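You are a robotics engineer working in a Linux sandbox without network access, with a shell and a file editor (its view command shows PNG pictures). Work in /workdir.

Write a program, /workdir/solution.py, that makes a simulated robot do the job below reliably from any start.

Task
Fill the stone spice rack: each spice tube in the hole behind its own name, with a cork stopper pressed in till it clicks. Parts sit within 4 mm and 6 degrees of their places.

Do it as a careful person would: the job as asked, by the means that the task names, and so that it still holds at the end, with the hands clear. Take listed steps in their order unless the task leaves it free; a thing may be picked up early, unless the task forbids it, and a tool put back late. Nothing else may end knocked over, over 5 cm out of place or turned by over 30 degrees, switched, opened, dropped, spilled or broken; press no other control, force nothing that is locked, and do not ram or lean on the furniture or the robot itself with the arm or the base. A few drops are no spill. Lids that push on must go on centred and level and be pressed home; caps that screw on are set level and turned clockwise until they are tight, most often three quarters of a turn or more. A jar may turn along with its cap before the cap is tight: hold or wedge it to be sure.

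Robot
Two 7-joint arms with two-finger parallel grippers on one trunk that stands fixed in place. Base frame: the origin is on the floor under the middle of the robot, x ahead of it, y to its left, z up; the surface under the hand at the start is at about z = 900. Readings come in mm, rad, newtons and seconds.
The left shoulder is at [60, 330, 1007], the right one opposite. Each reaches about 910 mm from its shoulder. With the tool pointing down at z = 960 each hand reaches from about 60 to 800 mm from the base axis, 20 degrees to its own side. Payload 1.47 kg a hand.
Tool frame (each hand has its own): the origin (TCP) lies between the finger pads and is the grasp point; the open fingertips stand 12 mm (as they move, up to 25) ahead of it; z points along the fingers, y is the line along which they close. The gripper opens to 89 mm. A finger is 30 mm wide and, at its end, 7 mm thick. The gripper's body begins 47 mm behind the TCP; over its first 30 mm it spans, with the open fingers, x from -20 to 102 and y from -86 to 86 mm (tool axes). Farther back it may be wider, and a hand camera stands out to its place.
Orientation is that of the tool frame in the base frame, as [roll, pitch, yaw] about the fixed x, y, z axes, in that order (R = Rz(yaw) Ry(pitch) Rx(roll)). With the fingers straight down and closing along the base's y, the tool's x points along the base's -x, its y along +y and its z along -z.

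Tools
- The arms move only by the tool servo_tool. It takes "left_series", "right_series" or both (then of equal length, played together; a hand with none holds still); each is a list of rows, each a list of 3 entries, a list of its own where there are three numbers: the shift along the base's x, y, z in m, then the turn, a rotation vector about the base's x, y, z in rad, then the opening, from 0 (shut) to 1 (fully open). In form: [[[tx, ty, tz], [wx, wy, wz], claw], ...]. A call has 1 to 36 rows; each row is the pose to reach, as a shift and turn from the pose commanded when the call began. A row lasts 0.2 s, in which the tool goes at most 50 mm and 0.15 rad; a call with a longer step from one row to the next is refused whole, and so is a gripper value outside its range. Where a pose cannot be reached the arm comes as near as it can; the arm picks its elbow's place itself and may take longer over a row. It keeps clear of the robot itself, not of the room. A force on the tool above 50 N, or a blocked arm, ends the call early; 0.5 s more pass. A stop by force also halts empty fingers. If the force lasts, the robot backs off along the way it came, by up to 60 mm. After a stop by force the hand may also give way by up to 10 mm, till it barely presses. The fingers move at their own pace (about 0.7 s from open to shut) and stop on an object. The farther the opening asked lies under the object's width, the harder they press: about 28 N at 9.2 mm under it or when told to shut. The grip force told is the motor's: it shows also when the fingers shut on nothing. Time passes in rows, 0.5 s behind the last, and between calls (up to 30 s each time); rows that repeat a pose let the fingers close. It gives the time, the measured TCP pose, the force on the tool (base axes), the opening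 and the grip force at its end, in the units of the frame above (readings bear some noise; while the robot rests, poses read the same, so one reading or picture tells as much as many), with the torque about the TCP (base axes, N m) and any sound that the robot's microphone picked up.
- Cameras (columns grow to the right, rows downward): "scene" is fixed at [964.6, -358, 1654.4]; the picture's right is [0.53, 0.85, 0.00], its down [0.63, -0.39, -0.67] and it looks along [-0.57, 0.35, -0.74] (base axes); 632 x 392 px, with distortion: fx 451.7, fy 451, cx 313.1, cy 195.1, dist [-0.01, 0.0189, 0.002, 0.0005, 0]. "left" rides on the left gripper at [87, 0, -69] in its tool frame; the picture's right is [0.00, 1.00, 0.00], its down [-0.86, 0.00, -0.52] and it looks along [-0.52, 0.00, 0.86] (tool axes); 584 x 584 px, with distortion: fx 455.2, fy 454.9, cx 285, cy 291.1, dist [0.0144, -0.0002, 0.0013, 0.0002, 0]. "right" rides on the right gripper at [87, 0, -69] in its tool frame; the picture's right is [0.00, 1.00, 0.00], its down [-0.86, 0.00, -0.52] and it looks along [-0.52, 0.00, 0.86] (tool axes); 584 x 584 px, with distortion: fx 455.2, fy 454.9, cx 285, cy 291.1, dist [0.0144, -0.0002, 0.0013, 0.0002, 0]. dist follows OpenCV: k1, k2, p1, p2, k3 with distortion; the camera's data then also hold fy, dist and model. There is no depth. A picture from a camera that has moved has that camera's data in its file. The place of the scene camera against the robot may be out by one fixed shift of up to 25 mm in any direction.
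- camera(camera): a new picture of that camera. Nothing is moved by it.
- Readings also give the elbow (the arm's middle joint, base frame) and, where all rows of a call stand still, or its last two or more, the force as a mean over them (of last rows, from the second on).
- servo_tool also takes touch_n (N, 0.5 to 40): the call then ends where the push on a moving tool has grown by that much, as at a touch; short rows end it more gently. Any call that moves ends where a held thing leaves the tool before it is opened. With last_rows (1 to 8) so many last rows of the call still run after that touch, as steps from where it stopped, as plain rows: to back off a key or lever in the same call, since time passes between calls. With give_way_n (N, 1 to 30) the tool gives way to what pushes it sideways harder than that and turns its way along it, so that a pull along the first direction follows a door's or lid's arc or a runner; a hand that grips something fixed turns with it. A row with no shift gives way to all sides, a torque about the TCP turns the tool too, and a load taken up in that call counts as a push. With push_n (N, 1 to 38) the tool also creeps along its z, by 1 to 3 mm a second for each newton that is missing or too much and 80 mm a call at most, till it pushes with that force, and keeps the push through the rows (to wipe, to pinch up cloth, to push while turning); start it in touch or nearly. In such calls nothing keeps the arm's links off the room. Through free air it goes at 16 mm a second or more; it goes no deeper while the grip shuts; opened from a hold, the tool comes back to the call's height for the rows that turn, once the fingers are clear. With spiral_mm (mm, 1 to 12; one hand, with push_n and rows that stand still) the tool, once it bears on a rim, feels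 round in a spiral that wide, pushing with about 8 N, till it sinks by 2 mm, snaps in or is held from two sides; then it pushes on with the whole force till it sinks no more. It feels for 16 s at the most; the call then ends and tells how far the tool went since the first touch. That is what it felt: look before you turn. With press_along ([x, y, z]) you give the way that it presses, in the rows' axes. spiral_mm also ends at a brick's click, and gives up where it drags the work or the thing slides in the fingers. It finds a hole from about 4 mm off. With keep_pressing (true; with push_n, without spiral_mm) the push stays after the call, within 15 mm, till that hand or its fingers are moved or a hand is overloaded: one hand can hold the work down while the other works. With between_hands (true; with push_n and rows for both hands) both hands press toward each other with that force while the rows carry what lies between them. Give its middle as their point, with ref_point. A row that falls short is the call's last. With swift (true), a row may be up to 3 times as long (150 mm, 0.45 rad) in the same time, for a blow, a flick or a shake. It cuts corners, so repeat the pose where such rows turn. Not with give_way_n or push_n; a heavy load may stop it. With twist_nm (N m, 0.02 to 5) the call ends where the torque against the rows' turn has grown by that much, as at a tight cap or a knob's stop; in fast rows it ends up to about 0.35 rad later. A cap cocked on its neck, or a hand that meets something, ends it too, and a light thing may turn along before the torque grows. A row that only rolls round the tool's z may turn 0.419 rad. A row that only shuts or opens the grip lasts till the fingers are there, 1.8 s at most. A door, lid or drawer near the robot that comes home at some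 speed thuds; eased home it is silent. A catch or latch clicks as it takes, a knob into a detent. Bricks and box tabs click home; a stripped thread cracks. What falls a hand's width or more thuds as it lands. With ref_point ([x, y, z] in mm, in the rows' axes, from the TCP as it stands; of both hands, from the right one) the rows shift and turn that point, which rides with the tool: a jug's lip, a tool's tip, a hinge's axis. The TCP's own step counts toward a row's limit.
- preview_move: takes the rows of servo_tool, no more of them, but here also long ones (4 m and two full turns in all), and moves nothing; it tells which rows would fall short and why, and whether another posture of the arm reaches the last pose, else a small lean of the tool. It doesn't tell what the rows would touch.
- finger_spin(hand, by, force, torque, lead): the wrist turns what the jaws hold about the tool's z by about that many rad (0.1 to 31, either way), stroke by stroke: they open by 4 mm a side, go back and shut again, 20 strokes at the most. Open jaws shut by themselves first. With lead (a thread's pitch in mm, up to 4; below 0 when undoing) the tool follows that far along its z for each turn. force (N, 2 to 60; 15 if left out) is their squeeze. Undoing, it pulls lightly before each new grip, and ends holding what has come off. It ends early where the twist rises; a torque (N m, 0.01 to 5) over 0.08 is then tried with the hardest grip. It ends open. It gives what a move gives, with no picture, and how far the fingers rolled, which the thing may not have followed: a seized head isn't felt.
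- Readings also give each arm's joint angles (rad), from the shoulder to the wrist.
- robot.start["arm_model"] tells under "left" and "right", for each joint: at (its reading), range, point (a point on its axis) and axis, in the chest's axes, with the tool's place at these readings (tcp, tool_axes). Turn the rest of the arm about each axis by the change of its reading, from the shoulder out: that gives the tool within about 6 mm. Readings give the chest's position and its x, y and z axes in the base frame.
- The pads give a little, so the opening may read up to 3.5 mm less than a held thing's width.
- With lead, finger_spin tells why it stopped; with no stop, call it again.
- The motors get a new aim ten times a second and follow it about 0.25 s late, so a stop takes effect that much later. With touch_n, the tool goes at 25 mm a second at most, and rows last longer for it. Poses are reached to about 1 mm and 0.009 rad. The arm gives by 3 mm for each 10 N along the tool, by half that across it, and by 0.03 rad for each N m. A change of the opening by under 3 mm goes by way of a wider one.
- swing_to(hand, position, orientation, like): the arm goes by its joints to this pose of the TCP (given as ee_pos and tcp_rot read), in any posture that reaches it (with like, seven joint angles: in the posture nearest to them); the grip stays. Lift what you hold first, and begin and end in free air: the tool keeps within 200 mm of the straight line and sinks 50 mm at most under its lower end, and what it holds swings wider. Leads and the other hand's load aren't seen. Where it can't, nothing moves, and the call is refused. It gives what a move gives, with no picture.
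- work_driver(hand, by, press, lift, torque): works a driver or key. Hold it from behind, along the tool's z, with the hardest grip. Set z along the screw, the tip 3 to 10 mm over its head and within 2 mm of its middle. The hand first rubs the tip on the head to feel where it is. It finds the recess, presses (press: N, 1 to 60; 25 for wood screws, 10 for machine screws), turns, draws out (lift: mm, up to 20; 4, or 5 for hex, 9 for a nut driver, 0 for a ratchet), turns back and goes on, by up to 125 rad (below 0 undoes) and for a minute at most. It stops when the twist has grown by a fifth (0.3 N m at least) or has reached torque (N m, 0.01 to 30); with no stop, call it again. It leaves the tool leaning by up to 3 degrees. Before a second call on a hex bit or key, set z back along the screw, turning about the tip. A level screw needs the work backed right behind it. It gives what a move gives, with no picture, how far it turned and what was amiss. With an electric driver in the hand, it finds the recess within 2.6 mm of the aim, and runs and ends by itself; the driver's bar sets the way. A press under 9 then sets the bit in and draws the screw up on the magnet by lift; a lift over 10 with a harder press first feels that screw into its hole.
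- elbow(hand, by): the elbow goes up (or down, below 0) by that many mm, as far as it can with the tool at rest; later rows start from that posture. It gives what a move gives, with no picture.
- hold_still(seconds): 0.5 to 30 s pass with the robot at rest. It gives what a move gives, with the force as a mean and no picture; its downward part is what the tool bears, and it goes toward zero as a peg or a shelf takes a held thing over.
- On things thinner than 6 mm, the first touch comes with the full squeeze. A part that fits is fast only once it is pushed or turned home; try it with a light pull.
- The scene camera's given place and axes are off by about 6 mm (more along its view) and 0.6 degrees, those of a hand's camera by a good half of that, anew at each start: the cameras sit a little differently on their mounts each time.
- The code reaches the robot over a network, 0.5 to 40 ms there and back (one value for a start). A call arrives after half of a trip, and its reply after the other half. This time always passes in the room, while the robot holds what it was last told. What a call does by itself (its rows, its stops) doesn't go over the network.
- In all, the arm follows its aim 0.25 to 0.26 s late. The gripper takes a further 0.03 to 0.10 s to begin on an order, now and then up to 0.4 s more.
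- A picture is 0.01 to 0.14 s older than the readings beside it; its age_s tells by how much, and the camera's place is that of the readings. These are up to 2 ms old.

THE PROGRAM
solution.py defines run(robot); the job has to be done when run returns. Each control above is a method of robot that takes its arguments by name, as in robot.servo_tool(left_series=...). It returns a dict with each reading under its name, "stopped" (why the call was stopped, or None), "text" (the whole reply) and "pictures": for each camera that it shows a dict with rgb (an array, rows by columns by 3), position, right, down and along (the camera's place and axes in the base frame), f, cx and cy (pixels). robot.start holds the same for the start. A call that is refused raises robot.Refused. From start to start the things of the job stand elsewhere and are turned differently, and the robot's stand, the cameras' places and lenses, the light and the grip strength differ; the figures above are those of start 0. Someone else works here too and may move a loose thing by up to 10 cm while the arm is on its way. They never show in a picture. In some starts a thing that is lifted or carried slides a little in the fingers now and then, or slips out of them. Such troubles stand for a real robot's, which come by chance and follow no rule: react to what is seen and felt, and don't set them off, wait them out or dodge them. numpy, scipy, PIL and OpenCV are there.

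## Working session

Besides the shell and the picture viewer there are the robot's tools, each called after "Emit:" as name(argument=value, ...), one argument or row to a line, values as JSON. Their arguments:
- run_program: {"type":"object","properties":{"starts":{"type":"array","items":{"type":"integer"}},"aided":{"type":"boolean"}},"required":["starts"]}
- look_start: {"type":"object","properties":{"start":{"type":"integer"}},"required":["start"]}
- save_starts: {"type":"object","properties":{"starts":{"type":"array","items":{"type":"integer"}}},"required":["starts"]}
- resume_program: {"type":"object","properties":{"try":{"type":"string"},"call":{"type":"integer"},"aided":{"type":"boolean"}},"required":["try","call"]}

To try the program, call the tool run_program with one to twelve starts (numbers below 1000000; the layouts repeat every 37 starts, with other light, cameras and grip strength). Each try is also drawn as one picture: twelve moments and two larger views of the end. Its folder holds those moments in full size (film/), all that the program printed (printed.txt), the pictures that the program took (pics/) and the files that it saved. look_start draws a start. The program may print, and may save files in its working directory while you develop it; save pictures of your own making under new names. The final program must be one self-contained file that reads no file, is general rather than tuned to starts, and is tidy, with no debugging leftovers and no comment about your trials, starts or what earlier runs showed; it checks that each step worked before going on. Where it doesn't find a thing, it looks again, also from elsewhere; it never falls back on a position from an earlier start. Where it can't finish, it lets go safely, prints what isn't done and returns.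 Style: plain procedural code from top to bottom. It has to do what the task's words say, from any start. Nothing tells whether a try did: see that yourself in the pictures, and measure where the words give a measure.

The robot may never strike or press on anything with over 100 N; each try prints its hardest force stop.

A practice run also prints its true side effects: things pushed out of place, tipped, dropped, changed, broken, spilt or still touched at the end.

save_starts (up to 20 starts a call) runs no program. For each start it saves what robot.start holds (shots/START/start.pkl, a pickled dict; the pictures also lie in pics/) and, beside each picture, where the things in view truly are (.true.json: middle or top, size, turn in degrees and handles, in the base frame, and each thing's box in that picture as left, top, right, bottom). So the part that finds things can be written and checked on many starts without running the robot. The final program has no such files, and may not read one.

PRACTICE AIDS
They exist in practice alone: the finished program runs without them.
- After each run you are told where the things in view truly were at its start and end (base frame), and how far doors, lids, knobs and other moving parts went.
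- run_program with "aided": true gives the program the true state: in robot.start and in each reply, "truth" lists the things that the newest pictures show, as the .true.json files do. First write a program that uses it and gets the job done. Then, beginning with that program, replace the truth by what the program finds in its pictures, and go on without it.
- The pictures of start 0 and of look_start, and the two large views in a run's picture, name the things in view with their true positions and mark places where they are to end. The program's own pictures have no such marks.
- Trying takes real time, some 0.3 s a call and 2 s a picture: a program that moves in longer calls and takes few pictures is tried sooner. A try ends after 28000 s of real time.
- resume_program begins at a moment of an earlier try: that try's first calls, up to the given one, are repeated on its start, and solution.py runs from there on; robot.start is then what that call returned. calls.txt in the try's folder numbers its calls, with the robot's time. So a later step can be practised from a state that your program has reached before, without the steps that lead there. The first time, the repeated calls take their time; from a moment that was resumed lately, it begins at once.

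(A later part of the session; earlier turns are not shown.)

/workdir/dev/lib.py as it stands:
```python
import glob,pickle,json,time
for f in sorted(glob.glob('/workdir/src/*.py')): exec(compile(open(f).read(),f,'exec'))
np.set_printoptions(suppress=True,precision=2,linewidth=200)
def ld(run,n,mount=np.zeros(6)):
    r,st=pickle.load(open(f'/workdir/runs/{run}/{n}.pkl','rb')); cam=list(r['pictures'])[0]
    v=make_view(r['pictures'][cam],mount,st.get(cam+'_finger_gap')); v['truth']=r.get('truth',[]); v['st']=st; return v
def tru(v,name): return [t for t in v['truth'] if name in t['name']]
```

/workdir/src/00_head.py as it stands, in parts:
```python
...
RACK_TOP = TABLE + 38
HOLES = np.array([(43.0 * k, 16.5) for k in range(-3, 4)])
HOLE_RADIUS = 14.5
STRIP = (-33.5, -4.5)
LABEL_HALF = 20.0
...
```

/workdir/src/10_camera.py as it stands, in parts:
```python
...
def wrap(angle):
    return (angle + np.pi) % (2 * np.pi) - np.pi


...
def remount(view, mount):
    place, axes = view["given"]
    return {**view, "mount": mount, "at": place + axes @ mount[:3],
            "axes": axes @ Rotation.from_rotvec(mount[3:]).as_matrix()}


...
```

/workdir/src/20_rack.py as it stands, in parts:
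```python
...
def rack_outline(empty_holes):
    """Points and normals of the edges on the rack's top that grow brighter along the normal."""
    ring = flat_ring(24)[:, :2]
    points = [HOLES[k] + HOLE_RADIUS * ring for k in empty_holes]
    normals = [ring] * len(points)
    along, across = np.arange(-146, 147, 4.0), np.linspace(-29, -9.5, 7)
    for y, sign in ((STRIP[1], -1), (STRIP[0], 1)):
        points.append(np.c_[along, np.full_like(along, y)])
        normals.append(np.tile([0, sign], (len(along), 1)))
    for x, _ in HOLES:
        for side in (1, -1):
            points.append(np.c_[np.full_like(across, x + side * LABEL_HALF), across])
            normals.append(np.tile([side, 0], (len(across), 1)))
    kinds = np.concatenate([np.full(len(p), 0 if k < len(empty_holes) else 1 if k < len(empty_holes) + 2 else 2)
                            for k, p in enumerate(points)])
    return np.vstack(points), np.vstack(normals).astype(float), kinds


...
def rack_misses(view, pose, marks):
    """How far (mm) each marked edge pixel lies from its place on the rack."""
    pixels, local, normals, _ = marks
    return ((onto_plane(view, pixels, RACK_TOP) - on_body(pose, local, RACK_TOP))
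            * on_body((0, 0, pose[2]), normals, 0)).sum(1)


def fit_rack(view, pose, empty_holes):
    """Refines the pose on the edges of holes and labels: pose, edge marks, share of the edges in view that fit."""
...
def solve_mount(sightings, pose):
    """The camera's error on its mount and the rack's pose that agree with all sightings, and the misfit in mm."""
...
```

```bash
cd /workdir; sed -i 's/43.0 \* k, 16.5/43.0 * k, 16.5/; s/STRIP = (-33.5, -4.5)/STRIP = (-32.5, -3.8)/; s/HOLE_RADIUS = 14.5/HOLE_RADIUS = 14.3/' src/00_head.py; cat > dev/t6.py <<'E'
exec(open('/workdir/dev/lib.py').read())
M={}
for s,h in [(1,'left'),(1,'right'),(8,'left'),(8,'right'),(23,'left'),(18,'left'),(27,'right'),(0,'right')]:
    V=[ld(f'007_start{s}',f'{h}_{n}') for n in 's0 c0 c1 c2 c3 c4 c5'.split()]
    t=tru(V[0],'rack')[0]; tp=np.r_[t['centre'][:2],np.radians(t['yaw'])]
    e=lambda p:np.r_[(p-tp)[:2],np.degrees(wrap(p[2]-tp[2]))]
    S=[]
    for v in V:
        p2,m,q=fit_rack(v,tp,range(7))
        S.append((v,m))
    mount,pose,rms=solve_mount(S,tp);M[s,h]=mount
    print(s,h,len(S),mount[:3],np.degrees(mount[3:]),e(pose),round(rms,3))
    if s in (1,8):
      for v,m in S:
        v=remount(v,mount);p2,m,q=fit_rack(v,pose,range(7))
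        # free pnp
        f=least_squares(lambda x:np.r_[rack_misses(remount(v,mount+x[:6]),pose,m)-x[6:][m[3]],x[6:]],np.zeros(9),x_scale=[1,1,1,.003,.003,.003,1,1,1])
        print('    ',e(p2)-e(pose),round(q,2),'pnp',f.x[:3],np.degrees(f.x[3:6]),f.x[6:],np.sqrt(np.mean(f.fun**2)).round(3),v['st'][h+'_joint angles'][3])
E
python3 dev/t6.py
```

```text
1 left 7 [ 1.77 -2.45 -0.67] [-0.06  0.39  0.3 ] [ 1.86 -1.58  0.1 ] 0.259
     [ 0.09 -0.07  0.01] 0.99 pnp [ 4.06 -3.58 -0.58] [-0.52 -0.55 -0.  ] [-0.47 -0.28 -0.3 ] 0.171 1.335
     [-0.11  0.02  0.03] 1.0 pnp [ 3.   -4.59 -0.18] [-0.94 -0.62  0.03] [-0.22  0.01 -0.18] 0.133 1.801
     [-0.17 -0.    0.  ] 0.98 pnp [ 1.95 -0.94  0.19] [-0.25 -0.62  0.06] [-0.06  0.15 -0.02] 0.119 1.698
     [ 0.22 -0.27 -0.01] 1.0 pnp [ 0.84 -1.89 -0.42] [-0.64 -0.28  0.11] [-0.12  0.14 -0.05] 0.109 2.271
     [-0.04  0.03  0.04] 1.0 pnp [-0.25 -1.17 -0.1 ] [-0.37  0.08  0.03] [-0.05  0.18 -0.03] 0.11 1.693
     [-0.02  0.27  0.  ] 1.0 pnp [ 1.16 -4.61 -0.11] [-1.1  -0.23 -0.02] [-0.15  0.04 -0.06] 0.113 1.45
     [ 0.08 -0.05  0.03] 1.0 pnp [ 1.54 -1.41 -0.22] [-0.62 -0.65  0.13] [0.03 0.22 0.03] 0.131 2.042
1 right 7 [-0.47  4.57  0.64] [0.05 0.28 0.11] [ 0.86 -1.94  0.35] 0.33
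     [0.1  0.27 0.01] 0.99 pnp [ 7.76 -0.06  0.71] [-0.04 -1.05  0.01] [-0.26 -0.15 -0.24] 0.203 1.325
     [-0.11 -0.18 -0.  ] 0.99 pnp [ 2.15 -0.01  0.16] [ 0.03 -0.47 -0.  ] [-0.1   0.09 -0.06] 0.145 1.745
     [-0.12  0.01 -0.  ] 0.95 pnp [1.84 1.31 0.24] [ 0.45 -0.55  0.04] [ 0.07  0.17 -0.05] 0.091 1.649
     [-0.24 -0.66 -0.14] 0.99 pnp [ 2.16 -0.26  0.24] [ 0.07 -0.78  0.13] [-0.02  0.18 -0.04] 0.141 2.251
     [0.08 0.09 0.03] 1.0 pnp [ 1.48 -1.39 -0.06] [-0.48 -0.45  0.08] [0.04 0.2  0.02] 0.129 0.442
     [0.04 0.09 0.01] 1.0 pnp [ 2.95 -0.83  0.18] [-0.24 -0.73  0.02] [-0.03  0.14  0.01] 0.114 0.496
     [ 0.02  0.04 -0.01] 0.93 pnp [1.41 0.61 0.42] [ 0.24 -0.58  0.09] [0.11 0.2  0.04] 0.102 1.445
8 left 7 [ 2.63 -1.83 -0.66] [0.1  0.2  0.37] [ 0.05 -2.44 -0.18] 0.668
     [-0.26 -0.25 -0.01] 0.99 pnp [ 2.59 -0.56 -0.26] [-0.06 -0.39 -0.04] [-0.15 -0.05 -0.23] 0.163 1.325
     [ 0.27 -0.07 -0.04] 0.84 pnp [-0.67  0.8   1.41] [ 0.12  0.16 -0.04] [ 0.02  0.07 -0.09] 0.099 1.173
     [-0.04  0.29 -0.04] 0.92 pnp [ 1.82  0.98 -0.91] [ 0.3  -0.53  0.  ] [0.1  0.23 0.04] 0.109 0.99
     [-0.14 -0.04  0.02] 0.94 pnp [ 0.89 -0.29 -0.64] [-0.08 -0.28  0.1 ] [ 0.06  0.18 -0.03] 0.119 1.885
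     [-0.1  -0.07  0.04] 1.0 pnp [ 0.36 -1.35 -0.51] [-0.47 -0.15  0.04] [ 0.13  0.22 -0.02] 0.111 0.99
     [0.93 1.4  0.1 ] 1.0 pnp [ 3.9  -2.66 -0.48] [-0.54 -0.58 -0.01] [0.08 0.16 0.  ] 0.111 0.899
     [-0.16 -0.36 -0.03] 1.0 pnp [ 1.54 -0.1  -0.15] [-0.01 -0.79  0.07] [0.13 0.26 0.04] 0.116 1.548
8 right 7 [-0.35 -3.73 -0.61] [-0.2   0.11 -0.07] [ 0.34 -2.92 -0.12] 0.363
     [ 0.05 -0.02 -0.01] 0.99 pnp [ 3.99  2.91 -1.  ] [ 0.38 -0.57 -0.03] [-0.34 -0.11 -0.25] 0.143 1.319
     [-0.03  0.24 -0.03] 1.0 pnp [ 3.44  1.82 -0.48] [ 0.37 -0.68 -0.03] [-0.11  0.09 -0.12] 0.128 1.559
     [-0.06 -0.22 -0.05] 1.0 pnp [ 0.84  2.41 -0.16] [ 0.88 -0.28 -0.05] [0.07 0.2  0.03] 0.112 1.429
     [ 0.    0.31 -0.02] 1.0 pnp [2.53 1.44 0.01] [ 0.39 -0.66  0.23] [ 0.02  0.15 -0.04] 0.119 2.133
     [-0.13 -0.02  0.02] 0.99 pnp [ 1.79 -0.38 -0.12] [-0.11 -0.61  0.05] [0.04 0.2  0.03] 0.119 1.442
     [ 0.08 -0.66 -0.23] 0.96 pnp [-0.42  0.4   0.53] [ 0.06 -0.06 -0.24] [-0.06  0.12  0.  ] 0.124 1.136
     [ 0.09  0.06 -0.08] 1.0 pnp [ 1.96  2.03 -0.19] [ 0.8  -0.83  0.03] [0.11 0.23 0.09] 0.107 1.831
23 left 7 [-3.32 -0.21  1.34] [0.21 0.23 0.22] [-1.95  0.84  0.32] 0.173
18 left 7 [ 0.73  0.47 -1.56] [ 0.21 -0.04 -0.95] [-1.1   1.3   1.21] 0.206
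27 right 7 [ 0.18 -3.01 -0.54] [ 0.22 -0.07  1.32] [ 0.3  -3.19 -0.71] 2.586
0 right 7 [ 0.76 -3.67 -1.74] [0.17 0.02 0.02] [-0.63  2.31 -0.33] 0.457
```

```bash
cd /workdir; sed -i 's/43.0 \* k, 16.5/43.0 * k, 14.2/; s/STRIP = (-32.5, -3.8)/STRIP = (-34.8, -6.1)/; s/np.linspace(-29, -9.5, 7)/np.linspace(-30.5, -10.5, 7)/' src/00_head.py src/20_rack.py; cat > dev/t6.py <<'E'
exec(open('/workdir/dev/lib.py').read())
R=[]
for s,h in [(1,'left'),(1,'right'),(8,'left'),(8,'right'),(23,'left'),(18,'left'),(27,'right'),(0,'right')]:
    V=[ld(f'007_start{s}',f'{h}_{n}') for n in 's0 c0 c1 c2 c3 c4 c5'.split()]
    t=tru(V[0],'rack')[0]; tp=np.r_[t['centre'][:2],np.radians(t['yaw'])]
    e=lambda p:np.r_[(p-tp)[:2],np.degrees(wrap(p[2]-tp[2]))]
    S=[]
    for v in V:
        p2,m,q=fit_rack(v,tp,range(7))
        if q>0.7: S.append((v,m))
    n=len(S)
    def mod(v,x):
        v=remount(v,x[:6]); K=v['K'].copy();K[0,0]*=1+x[9];K[1,1]*=1+x[9];K[0,2]+=x[10];K[1,2]+=x[11]; return {**v,'K':K,'dist':v['dist']+[x[12],0,0,0,0]}
    def f(x):
        return np.concatenate([(rack_misses(mod(v,x),x[6:9]+x[13+6*k:16+6*k],m)-x[16+6*k:19+6*k][m[3]])*250/(v['at'][2]-938) for k,(v,m) in enumerate(S)]+[x[13:]*np.tile([.3,.3,60,.1,.1,.1],n)])
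    r=least_squares(f,np.r_[np.zeros(6),tp,np.zeros(4+6*n)],x_scale=np.r_[1,1,1,.003,.003,.003,1,1,.005,.003,1,1,.01,np.tile([1,1,.005,1,1,1],n)]);x=r.x
    print(s,h,n,x[:3],np.degrees(x[3:6]),e(x[6:9]),'f%,cx,cy,k1',x[9:13]*[100,1,1,1],np.sqrt(np.mean(r.fun**2)).round(3),V[0]['K'][:2,2],V[0]['K'][0,0])
    print('     ',x[13:].reshape(-1,6)[:,:2].ravel())
    for k,(v,m) in enumerate(S): R.append(np.c_[rack_misses(mod(v,x),x[6:9]+x[13+6*k:16+6*k],m),m[1],m[2],m[3]])
R=np.vstack(R)
for k in range(7):
    a=R[(R[:,5]==0)&(np.abs(R[:,1]-HOLES[k,0])<16)]; print('hole',k,np.linalg.lstsq(np.c_[a[:,3:5],np.ones(len(a))],a[:,0],rcond=None)[0],np.array([np.median(R[(R[:,5]==2)&(np.abs(R[:,1]-HOLES[k,0]-sg*LABEL_HALF)<.1),0]) for sg in (1,-1)]))
for y in STRIP: print(y,np.median(R[(R[:,5]==1)&(R[:,2]==y),0]))
E
python3 dev/t6.py
```

```text
1 left 7 [ 1.17 -8.08 -0.48] [-0.27  0.2   0.34] [1.18 0.65 0.11] f%,cx,cy,k1 [-0.13 -1.89 -8.51  0.  ] 0.155 [285.  291.1] 455.2
      [-3.48  1.68 -0.88  0.35  0.73  0.81  1.06 -0.78  0.25 -1.85  0.15 -0.09  2.16 -0.12]
1 right 7 [1.8  3.18 0.94] [0.08 0.08 0.25] [0.77 1.11 0.24] f%,cx,cy,k1 [-0.08  3.71  0.29  0.  ] 0.131 [285.  291.1] 455.2
      [-0.48  2.34 -0.21  0.4  -0.83  0.43  0.17 -0.89  0.44 -1.72  0.52 -0.39  0.41 -0.17]
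8 left 6 [ 4.4  -2.58 -2.37] [0.27 0.12 0.52] [-0.83  0.82 -0.33] f%,cx,cy,k1 [ 0.82  2.93 -5.81  0.  ] 0.182 [285.  291.1] 455.2
      [-1.89  1.74 -0.02  0.29  0.29 -1.37  0.36 -0.21  1.08  1.47  0.18 -1.93]
8 right 7 [ 2.71 -2.81 -0.37] [-0.04  0.03  1.21] [ 0.96 -0.42 -1.41] f%,cx,cy,k1 [-0.17  5.94  2.26  0.  ] 0.151 [285.  291.1] 455.2
      [-0.92  1.22  0.3   1.26  0.05 -0.18  0.16  0.08 -0.51 -0.94  0.54 -0.64  0.38 -0.79]
23 left 7 [-3.02  2.61  1.38] [0.23 0.13 0.28] [ 0.36 -0.69  0.25] f%,cx,cy,k1 [-0.01 -0.71  6.31  0.  ] 0.121 [285.  291.1] 455.2
      [ 2.39 -1.34  0.54  0.01 -0.46  0.12 -0.41  0.13 -0.56  0.89 -0.28 -0.07 -1.22  0.26]
18 left 7 [-0.9   2.53 -1.67] [ 0.26  0.09 -0.37] [ 0.25 -0.76  0.6 ] f%,cx,cy,k1 [-0.   -3.22  3.42  0.01] 0.121 [285.  291.1] 455.2
      [ 0.94 -2.16  0.11 -0.29 -0.4   0.15  0.09  0.36  0.14  1.05 -0.32  0.14 -0.55  0.75]
27 right 6 [-0.64  0.18 -0.64] [ 0.2  -0.15 -1.26] [-1.83 -0.45  1.88] f%,cx,cy,k1 [ 0.   -3.5   5.18  0.  ] 0.145 [285.  291.1] 455.2
      [ 1.86  1.54  0.32 -0.15  0.35 -1.29 -1.11  0.74 -0.6   0.   -0.82 -0.84]
0 right 4 [-0.56 -0.95 -2.68] [0.16 0.3  0.86] [-1.17 -2.7  -1.15] f%,cx,cy,k1 [ 0.44 -1.23  0.07 -0.  ] 0.093 [285.  291.1] 455.2
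      [ 0.5   0.32 -0.34 -0.48  0.97 -0.76 -1.12  0.92]
hole 0 [ 0.02 -0.08 -0.19] [-0.29 -0.16]
hole 1 [ 0.01 -0.11 -0.09] [-0.11 -0.14]
hole 2 [-0.02 -0.11 -0.04] [-0.03 -0.04]
hole 3 [-0.06 -0.08 -0.06] [-0.06 -0.08]
hole 4 [-0.08 -0.1  -0.05] [ 0.2  -0.07]
hole 5 [-0.06 -0.09 -0.12] [ 0.04 -0.19]
hole 6 [-0.08 -0.08 -0.16] [-0.15 -0.04]
-34.8 0.1421169507260645
-6.1 0.06377277308234644
```

```bash
cd /workdir; ls; ls src dev runs; cat src/00_head.py src/10_camera.py src/20_rack.py
```

```text
dev
pics
runs
shots
solution.py
src
start0
dev:
base.py
geo.py
lib.py
m_left_0.jpg
m_left_12.jpg
m_left_24.jpg
m_left_36.jpg
m_right_0.jpg
m_right_12.jpg
m_right_24.jpg
m_right_36.jpg
m_scene_0.jpg
m_scene_12.jpg
m_scene_24.jpg
m_scene_36.jpg
mont.py
mounts.pkl
sheet.py
t1.py
t2.py
t3.py
t4.py
t5.py
t6.py
tr.py
v.jpg
v2.jpg

runs:
003_start0
004_start0
005_start0
006_start0
007_start0
007_start1
007_start18
007_start23
007_start27
007_start8

src:
00_head.py
10_camera.py
20_rack.py
"""Fills the stone spice rack: each tube into the hole behind its name, then a cork pressed into each tube.

Lengths are in mm, angles in rad, places in the robot's base frame. The hands work leaning away from
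the robot with their cameras on top: that gives them more reach, and the cameras look straight down.
"""
import itertools

import cv2
import numpy as np
from scipy.ndimage import gaussian_filter1d
from scipy.optimize import least_squares, linear_sum_assignment
from scipy.spatial.transform import Rotation

UP = np.array([0.0, 0.0, 1.0])
TABLE = 900.0

# The parts, each in its own frame.
LABELS = {"cinnamon": (150, 90, 35), "cloves": (220, 40, 35), "star anise": (125, 60, 160),
          "cardamom": (55, 140, 75), "orange peel": (245, 125, 45), "allspice": (50, 110, 190),
          "ginger": (245, 205, 70)}
RACK_HALF = np.array([157.5, 37.5])
RACK_TOP = TABLE + 38
HOLES = np.array([(43.0 * k, 14.2) for k in range(-3, 4)])
HOLE_RADIUS = 14.3
STRIP = (-34.8, -6.1)
LABEL_HALF = 20.0

# The robot.
CAMERA_AT = np.array([87.0, 0.0, -69.0])
CAMERA_AXES = np.array([[0, -0.8556, -0.5176], [1, 0, 0], [0, -0.5176, 0.8556]])


def finger_boxes(gap):
    """One finger with its links as boxes in the tool frame."""
    inner, tip = gap / 2, np.sqrt(55.0 ** 2 - (gap / 2 - 9) ** 2) - 29.9
    return [((-15, inner, tip - 8), (15, inner + 7, tip)),
            ((-16, inner, tip - 48), (16, inner + 13.5, tip - 8)),
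            ((-19, inner, tip - 62), (19, inner + 32, tip - 42)),
            ((-12, inner + 10, tip - 85), (12, 60 + 0.6 * inner, tip - 55))]


# ---------------------------------------------------------------- pictures


def flat(angle):
    return np.array([np.cos(angle), np.sin(angle), 0.0])


def at_height(point, z):
    return np.array([point[0], point[1], z], float)


def wrap(angle):
    return (angle + np.pi) % (2 * np.pi) - np.pi


def make_view(picture, mount=np.zeros(6), gap=None):
    """A picture with its camera; mount is the camera's shift and turn from its given place."""
    u, _, vt = np.linalg.svd(np.stack([picture["right"], picture["down"], picture["along"]], 1).astype(float))
    rgb = np.asarray(picture["rgb"], np.float32)
    view = {"given": (np.array(picture["position"], float), u @ vt),
            "K": np.array([[picture["f"], 0, picture["cx"]], [0, picture.get("fy", picture["f"]), picture["cy"]],
                           [0, 0, 1.0]]),
            "dist": np.array(picture.get("dist", np.zeros(5)), float),
            "rgb": rgb, "log": np.log(cv2.GaussianBlur(rgb, (0, 0), 0.7) + 14),
            "free": np.ones(rgb.shape[:2], np.float32)}
    view["free"][[0, 1, -2, -1]] = view["free"][:, [0, 1, -2, -1]] = 0
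    view = remount(view, mount)
    if gap is not None:
        mask_fingers(view, gap)
    return view


def remount(view, mount):
    place, axes = view["given"]
    return {**view, "mount": mount, "at": place + axes @ mount[:3],
            "axes": axes @ Rotation.from_rotvec(mount[3:]).as_matrix()}


def project(view, points):
    q = (np.asarray(points, float) - view["at"]) @ view["axes"]
    depth = np.maximum(q[..., 2], 1e-3)
    x, y = np.clip(q[..., 0] / depth, -1.6, 1.6), np.clip(q[..., 1] / depth, -1.6, 1.6)
    k1, k2, p1, p2, k3 = view["dist"]
    r2 = np.minimum(x * x + y * y, 1.5)
    gain = 1 + r2 * (k1 + r2 * (k2 + r2 * k3))
    u = x * gain + 2 * p1 * x * y + p2 * (r2 + 2 * x * x)
    v = y * gain + p1 * (r2 + 2 * y * y) + 2 * p2 * x * y
    return np.stack([u, v], -1) * np.diag(view["K"])[:2] + view["K"][:2, 2]


def onto_plane(view, pixels, z):
    """Where the rays of these pixels meet the level plane at height z."""
    plain = cv2.undistortPoints(np.asarray(pixels, float).reshape(-1, 1, 2), view["K"], view["dist"]).reshape(-1, 2)
    rays = np.c_[plain, np.ones(len(plain))] @ view["axes"].T
    return view["at"] + rays * ((z - view["at"][2]) / rays[:, 2])[:, None]


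def read_pixels(image, pixels):
    listed = np.zeros((-(-pixels[..., 0].size // 1024) * 1024, 2), np.float32)
    listed[:pixels[..., 0].size] = pixels.reshape(-1, 2)
    values = cv2.remap(image, listed.reshape(-1, 1024, 2), None, cv2.INTER_LINEAR)
    return values.reshape((-1,) + image.shape[2:])[:pixels[..., 0].size].reshape(pixels.shape[:-1] + image.shape[2:])


def sample(view, layer, points):
    return read_pixels(view[layer], project(view, points))


def level_grid(middle, span, step, z):
    ticks = np.arange(-span, span + step / 2, step)
    x, y = np.meshgrid(middle[0] + ticks, middle[1] + ticks, indexing="ij")
    return np.stack([x, y, np.full_like(x, z)], -1)


def blank_out(view, corners, margin=3):
    """Marks the outline of these points as hidden."""
    hull = cv2.convexHull(np.round(project(view, corners)).astype(np.int32))
    cv2.fillConvexPoly(view["free"], hull, 0)
    cv2.polylines(view["free"], [hull], True, 0, 2 * margin)


def mask_fingers(view, gap):
    place, axes = view["given"]
    tool = axes @ CAMERA_AXES.T
    tcp = place - tool @ CAMERA_AT
    for low, high in finger_boxes(gap):
        for side in (1, -1):
            corners = np.array(list(itertools.product(*zip(low, high)))) * [1, side, 1]
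            blank_out(view, tcp + corners @ tool.T, 3 if view["mount"].any() else 24)


def find_edges(view, points, normals, reach, sign=0):
    """Shift along each normal to the strongest edge (sign: +1 grows brighter, 0 any change), and its strength."""
    steps = np.linspace(-reach - 0.5, reach + 0.5, int(8 * reach) + 5)
    pixels = project(view, points[:, None] + steps[:, None] * normals[:, None])
    slope = gaussian_filter1d(read_pixels(view["log"], pixels), 1.0, axis=1, order=1, mode="nearest")
    slope /= np.linalg.norm(pixels[:, -1] - pixels[:, 0], axis=1)[:, None, None] / (len(steps) - 1) + 1e-6
    slope = sign * slope.mean(2) if sign else np.sqrt((slope ** 2).mean(2))
    best = 1 + np.argmax(slope[:, 1:-1] * (1 - 0.4 * (steps[1:-1] / reach) ** 2), 1)
    before, peak, after = (slope[np.arange(len(points)), best + k] for k in (-1, 0, 1))
    fine = np.clip(0.5 * (before - after) / np.minimum(before - 2 * peak + after, -1e-6), -1, 1)
    shift = steps[best] + fine * (steps[1] - steps[0])
    seen = read_pixels(view["free"], pixels).min(1) > 0.99
    return shift, np.where(seen, np.maximum(peak, 1e-3), 0)


def shifted_sum(layer, offsets, step):
    """For each cell, the sum of the layer at these offsets (mm) from it."""
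    cells = np.round(np.asarray(offsets)[:, :2] / step).astype(int)
    pad = np.abs(cells).max() + 1
    wide = cv2.copyMakeBorder(layer, pad, pad, pad, pad, cv2.BORDER_CONSTANT, value=0)
    total = np.zeros_like(layer)
    for i, j in cells + pad:
        total += wide[i:i + layer.shape[0], j:j + layer.shape[1]]
    return total


def tint(rgb):
    """Colour without brightness: a vector whose direction is the hue and whose length the saturation."""
    r, g, b = np.moveaxis(rgb / (rgb.max(-1, keepdims=True) + 8), -1, 0)
    return (r - (g + b) / 2) + 1j * 0.866 * (g - b)


def like_label(rgb, name):
    """0 to 1: how well colours fit the label of this spice."""
    seen, wanted = tint(rgb), tint(np.array(LABELS[name], float))
    hue = np.exp(-(np.angle(seen * np.conj(wanted)) / 0.35) ** 2)
    return (hue * np.clip((np.abs(seen) - 0.12) / 0.15, 0, 1)).astype(np.float32)


def name_colours(colours, names):
    """Gives each colour one of the names; the light's strength and cast are fitted along with it."""
    seen = np.log(np.asarray(colours, float) + 25)
    wanted = np.log(np.array([LABELS[n] for n in names], float) + 25)
    cast = seen.mean(0) - wanted.mean(0)
    miss = seen[:, None] - cast - wanted[None]
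    shade = miss.mean(2, keepdims=True)
    cost = ((miss - shade) ** 2).sum(2) + 0.5 * shade[..., 0] ** 2
    return [names[k] for k in linear_sum_assignment(cost)[1]]


# ---------------------------------------------------------------- seeing the rack


def on_body(pose, local, z):
    """Base-frame points of a thing that lies flat at pose (x, y, heading)."""
    local = np.asarray(local, float)
    return at_height(pose, z) + local[..., :1] * flat(pose[2]) + local[..., 1:2] * flat(pose[2] + np.pi / 2)


def hole_place(pose, hole, z=RACK_TOP):
    return on_body(pose, HOLES[hole], z)


def rack_outline(empty_holes):
    """Points and normals of the edges on the rack's top that grow brighter along the normal."""
    ring = flat_ring(24)[:, :2]
    points = [HOLES[k] + HOLE_RADIUS * ring for k in empty_holes]
    normals = [ring] * len(points)
    along, across = np.arange(-146, 147, 4.0), np.linspace(-30.5, -10.5, 7)
    for y, sign in ((STRIP[1], -1), (STRIP[0], 1)):
        points.append(np.c_[along, np.full_like(along, y)])
        normals.append(np.tile([0, sign], (len(along), 1)))
    for x, _ in HOLES:
        for side in (1, -1):
            points.append(np.c_[np.full_like(across, x + side * LABEL_HALF), across])
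            normals.append(np.tile([side, 0], (len(across), 1)))
    kinds = np.concatenate([np.full(len(p), 0 if k < len(empty_holes) else 1 if k < len(empty_holes) + 2 else 2)
                            for k, p in enumerate(points)])
    return np.vstack(points), np.vstack(normals).astype(float), kinds


def flat_ring(count):
    angles = np.arange(count) * 2 * np.pi / count
    return np.c_[np.cos(angles), np.sin(angles), np.zeros(count)]


def search_rack(view, middle, span, names=None):
    """The rack's rough pose, from its grey top and its row of labels."""
    step = 3.0
    grid = level_grid(middle, span + 160, step, RACK_TOP)
    rgb, free = sample(view, "rgb", grid), sample(view, "free", grid)
    colour, bright = tint(rgb), rgb.max(-1)
    wood = np.abs(colour) > 0.2
    if wood.sum() < 50:
        return np.array([middle[0], middle[1], 0.0])
    wood_tint = np.median(colour[wood].real) + 1j * np.median(colour[wood].imag)
    stone = np.clip(3 - 4 * np.abs(colour) / abs(wood_tint), 0, 1) * (bright < 0.85 * np.median(bright[wood]))
    stone = ((stone - 0.3) * free).astype(np.float32)
    unlike_wood = np.clip(np.abs(np.angle(colour * np.conj(wood_tint))) / 0.3 - 0.3, 0, 1)
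    labels = {name: like_label(rgb, name) * unlike_wood * free for name in LABELS}
    layers = [labels[name] for name in names] if names else [np.max(list(labels.values()), 0)] * 7
    layers = [layer.astype(np.float32) for layer in layers]
    top = [(x, y) for x in np.linspace(-152, 152, 15) for y in (0, 33)]
    beside = [(x, 46) for x in np.linspace(-150, 150, 8)] + [(x, y) for x in (-166, 166) for y in (0, 15, 30)]
    label = np.array([(x, y) for x in (-15, 0, 15) for y in (-28, -11)])
    best = (-np.inf, None)
    for heading in np.radians(np.arange(0, 360, 2.5)):
        origin = (0, 0, heading)
        score = shifted_sum(stone, on_body(origin, top, 0), step)
        score -= 0.5 * shifted_sum(stone, on_body(origin, beside, 0), step)
        for (x, _), layer in zip(HOLES, layers):
            score += shifted_sum(layer, on_body(origin, label + [x, 0], 0), step)
        cell = np.unravel_index(np.argmax(score), score.shape)
        if score[cell] > best[0]:
            best = (score[cell], np.array([*grid[cell][:2], heading]))
    return best[1]


def rack_misses(view, pose, marks):
    """How far (mm) each marked edge pixel lies from its place on the rack."""
    pixels, local, normals, _ = marks
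    return ((onto_plane(view, pixels, RACK_TOP) - on_body(pose, local, RACK_TOP))
            * on_body((0, 0, pose[2]), normals, 0)).sum(1)


def fit_rack(view, pose, empty_holes):
    """Refines the pose on the edges of holes and labels: pose, edge marks, share of the edges in view that fit."""
    local, normals, kinds = rack_outline(empty_holes)
    pose = np.array(pose, float)
    for reach in (6.0, 3.0, 1.5, 1.2):
        points, towards = on_body(pose, local, RACK_TOP), on_body((0, 0, pose[2]), normals, 0)
        shift, strength = find_edges(view, points, towards, reach, 1)
        good = strength > 0.03
        if good.sum() < 40:
            return pose, None, 0.0
        marks = (project(view, points + shift[:, None] * towards)[good], local[good], normals[good], kinds[good])
        fit = least_squares(lambda v: np.r_[rack_misses(view, v[:3], marks) - v[3:][marks[3]], 0.5 * v[3:]],
                            np.r_[pose, 0, 0, 0], loss="cauchy", f_scale=reach / 4, x_scale=[1, 1, 0.01, 1, 1, 1])
        pose = fit.x[:3]
    close = np.abs(fit.fun[:-3]) < 0.6
    lengthwise = (np.abs(marks[2][close, 0]) > 0.7).sum()
    return pose, tuple(m[close] for m in marks), close.sum() / (strength > 0).sum() * (lengthwise >= 12)


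def label_colours(view, pose):
    """The colour of each label on the rack; None where it is hidden."""
    patch = np.array([(x, y) for x in np.linspace(-16, 16, 9) for y in (-29.5, -28, -10.5, -9)])
    colours = []
    for x, _ in HOLES:
        points = on_body(pose, patch + [x, 0], RACK_TOP)
        seen = sample(view, "free", points) > 0.99
        colours.append(np.median(sample(view, "rgb", points)[seen], 0) if seen.sum() > 10 else None)
    return colours


def solve_mount(sightings, pose):
    """The camera's error on its mount and the rack's pose that agree with all sightings, and the misfit in mm."""
    def misses(v):
        parts = [(rack_misses(remount(view, v[:6]), v[6:9], marks) - v[9 + 3 * k:12 + 3 * k][marks[3]])
                 * 250 / (view["at"][2] - RACK_TOP) for k, (view, marks) in enumerate(sightings)]
        return np.concatenate(parts + [v[:3] * 0.05, v[3:6] * 30, v[9:] * 0.5])

    extra = 3 * len(sightings)
    start = np.r_[np.zeros(6), pose, np.zeros(extra)]
    scale = np.r_[1, 1, 1, 0.003, 0.003, 0.003, 1, 1, 0.005, np.ones(extra)]
    fit = least_squares(misses, start, x_scale=scale)
    fit = least_squares(misses, fit.x, x_scale=scale, loss="soft_l1", f_scale=0.2)
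    return fit.x[:6], fit.x[6:9], float(np.sqrt(np.mean(fit.fun[:-6 - extra] ** 2)))
```

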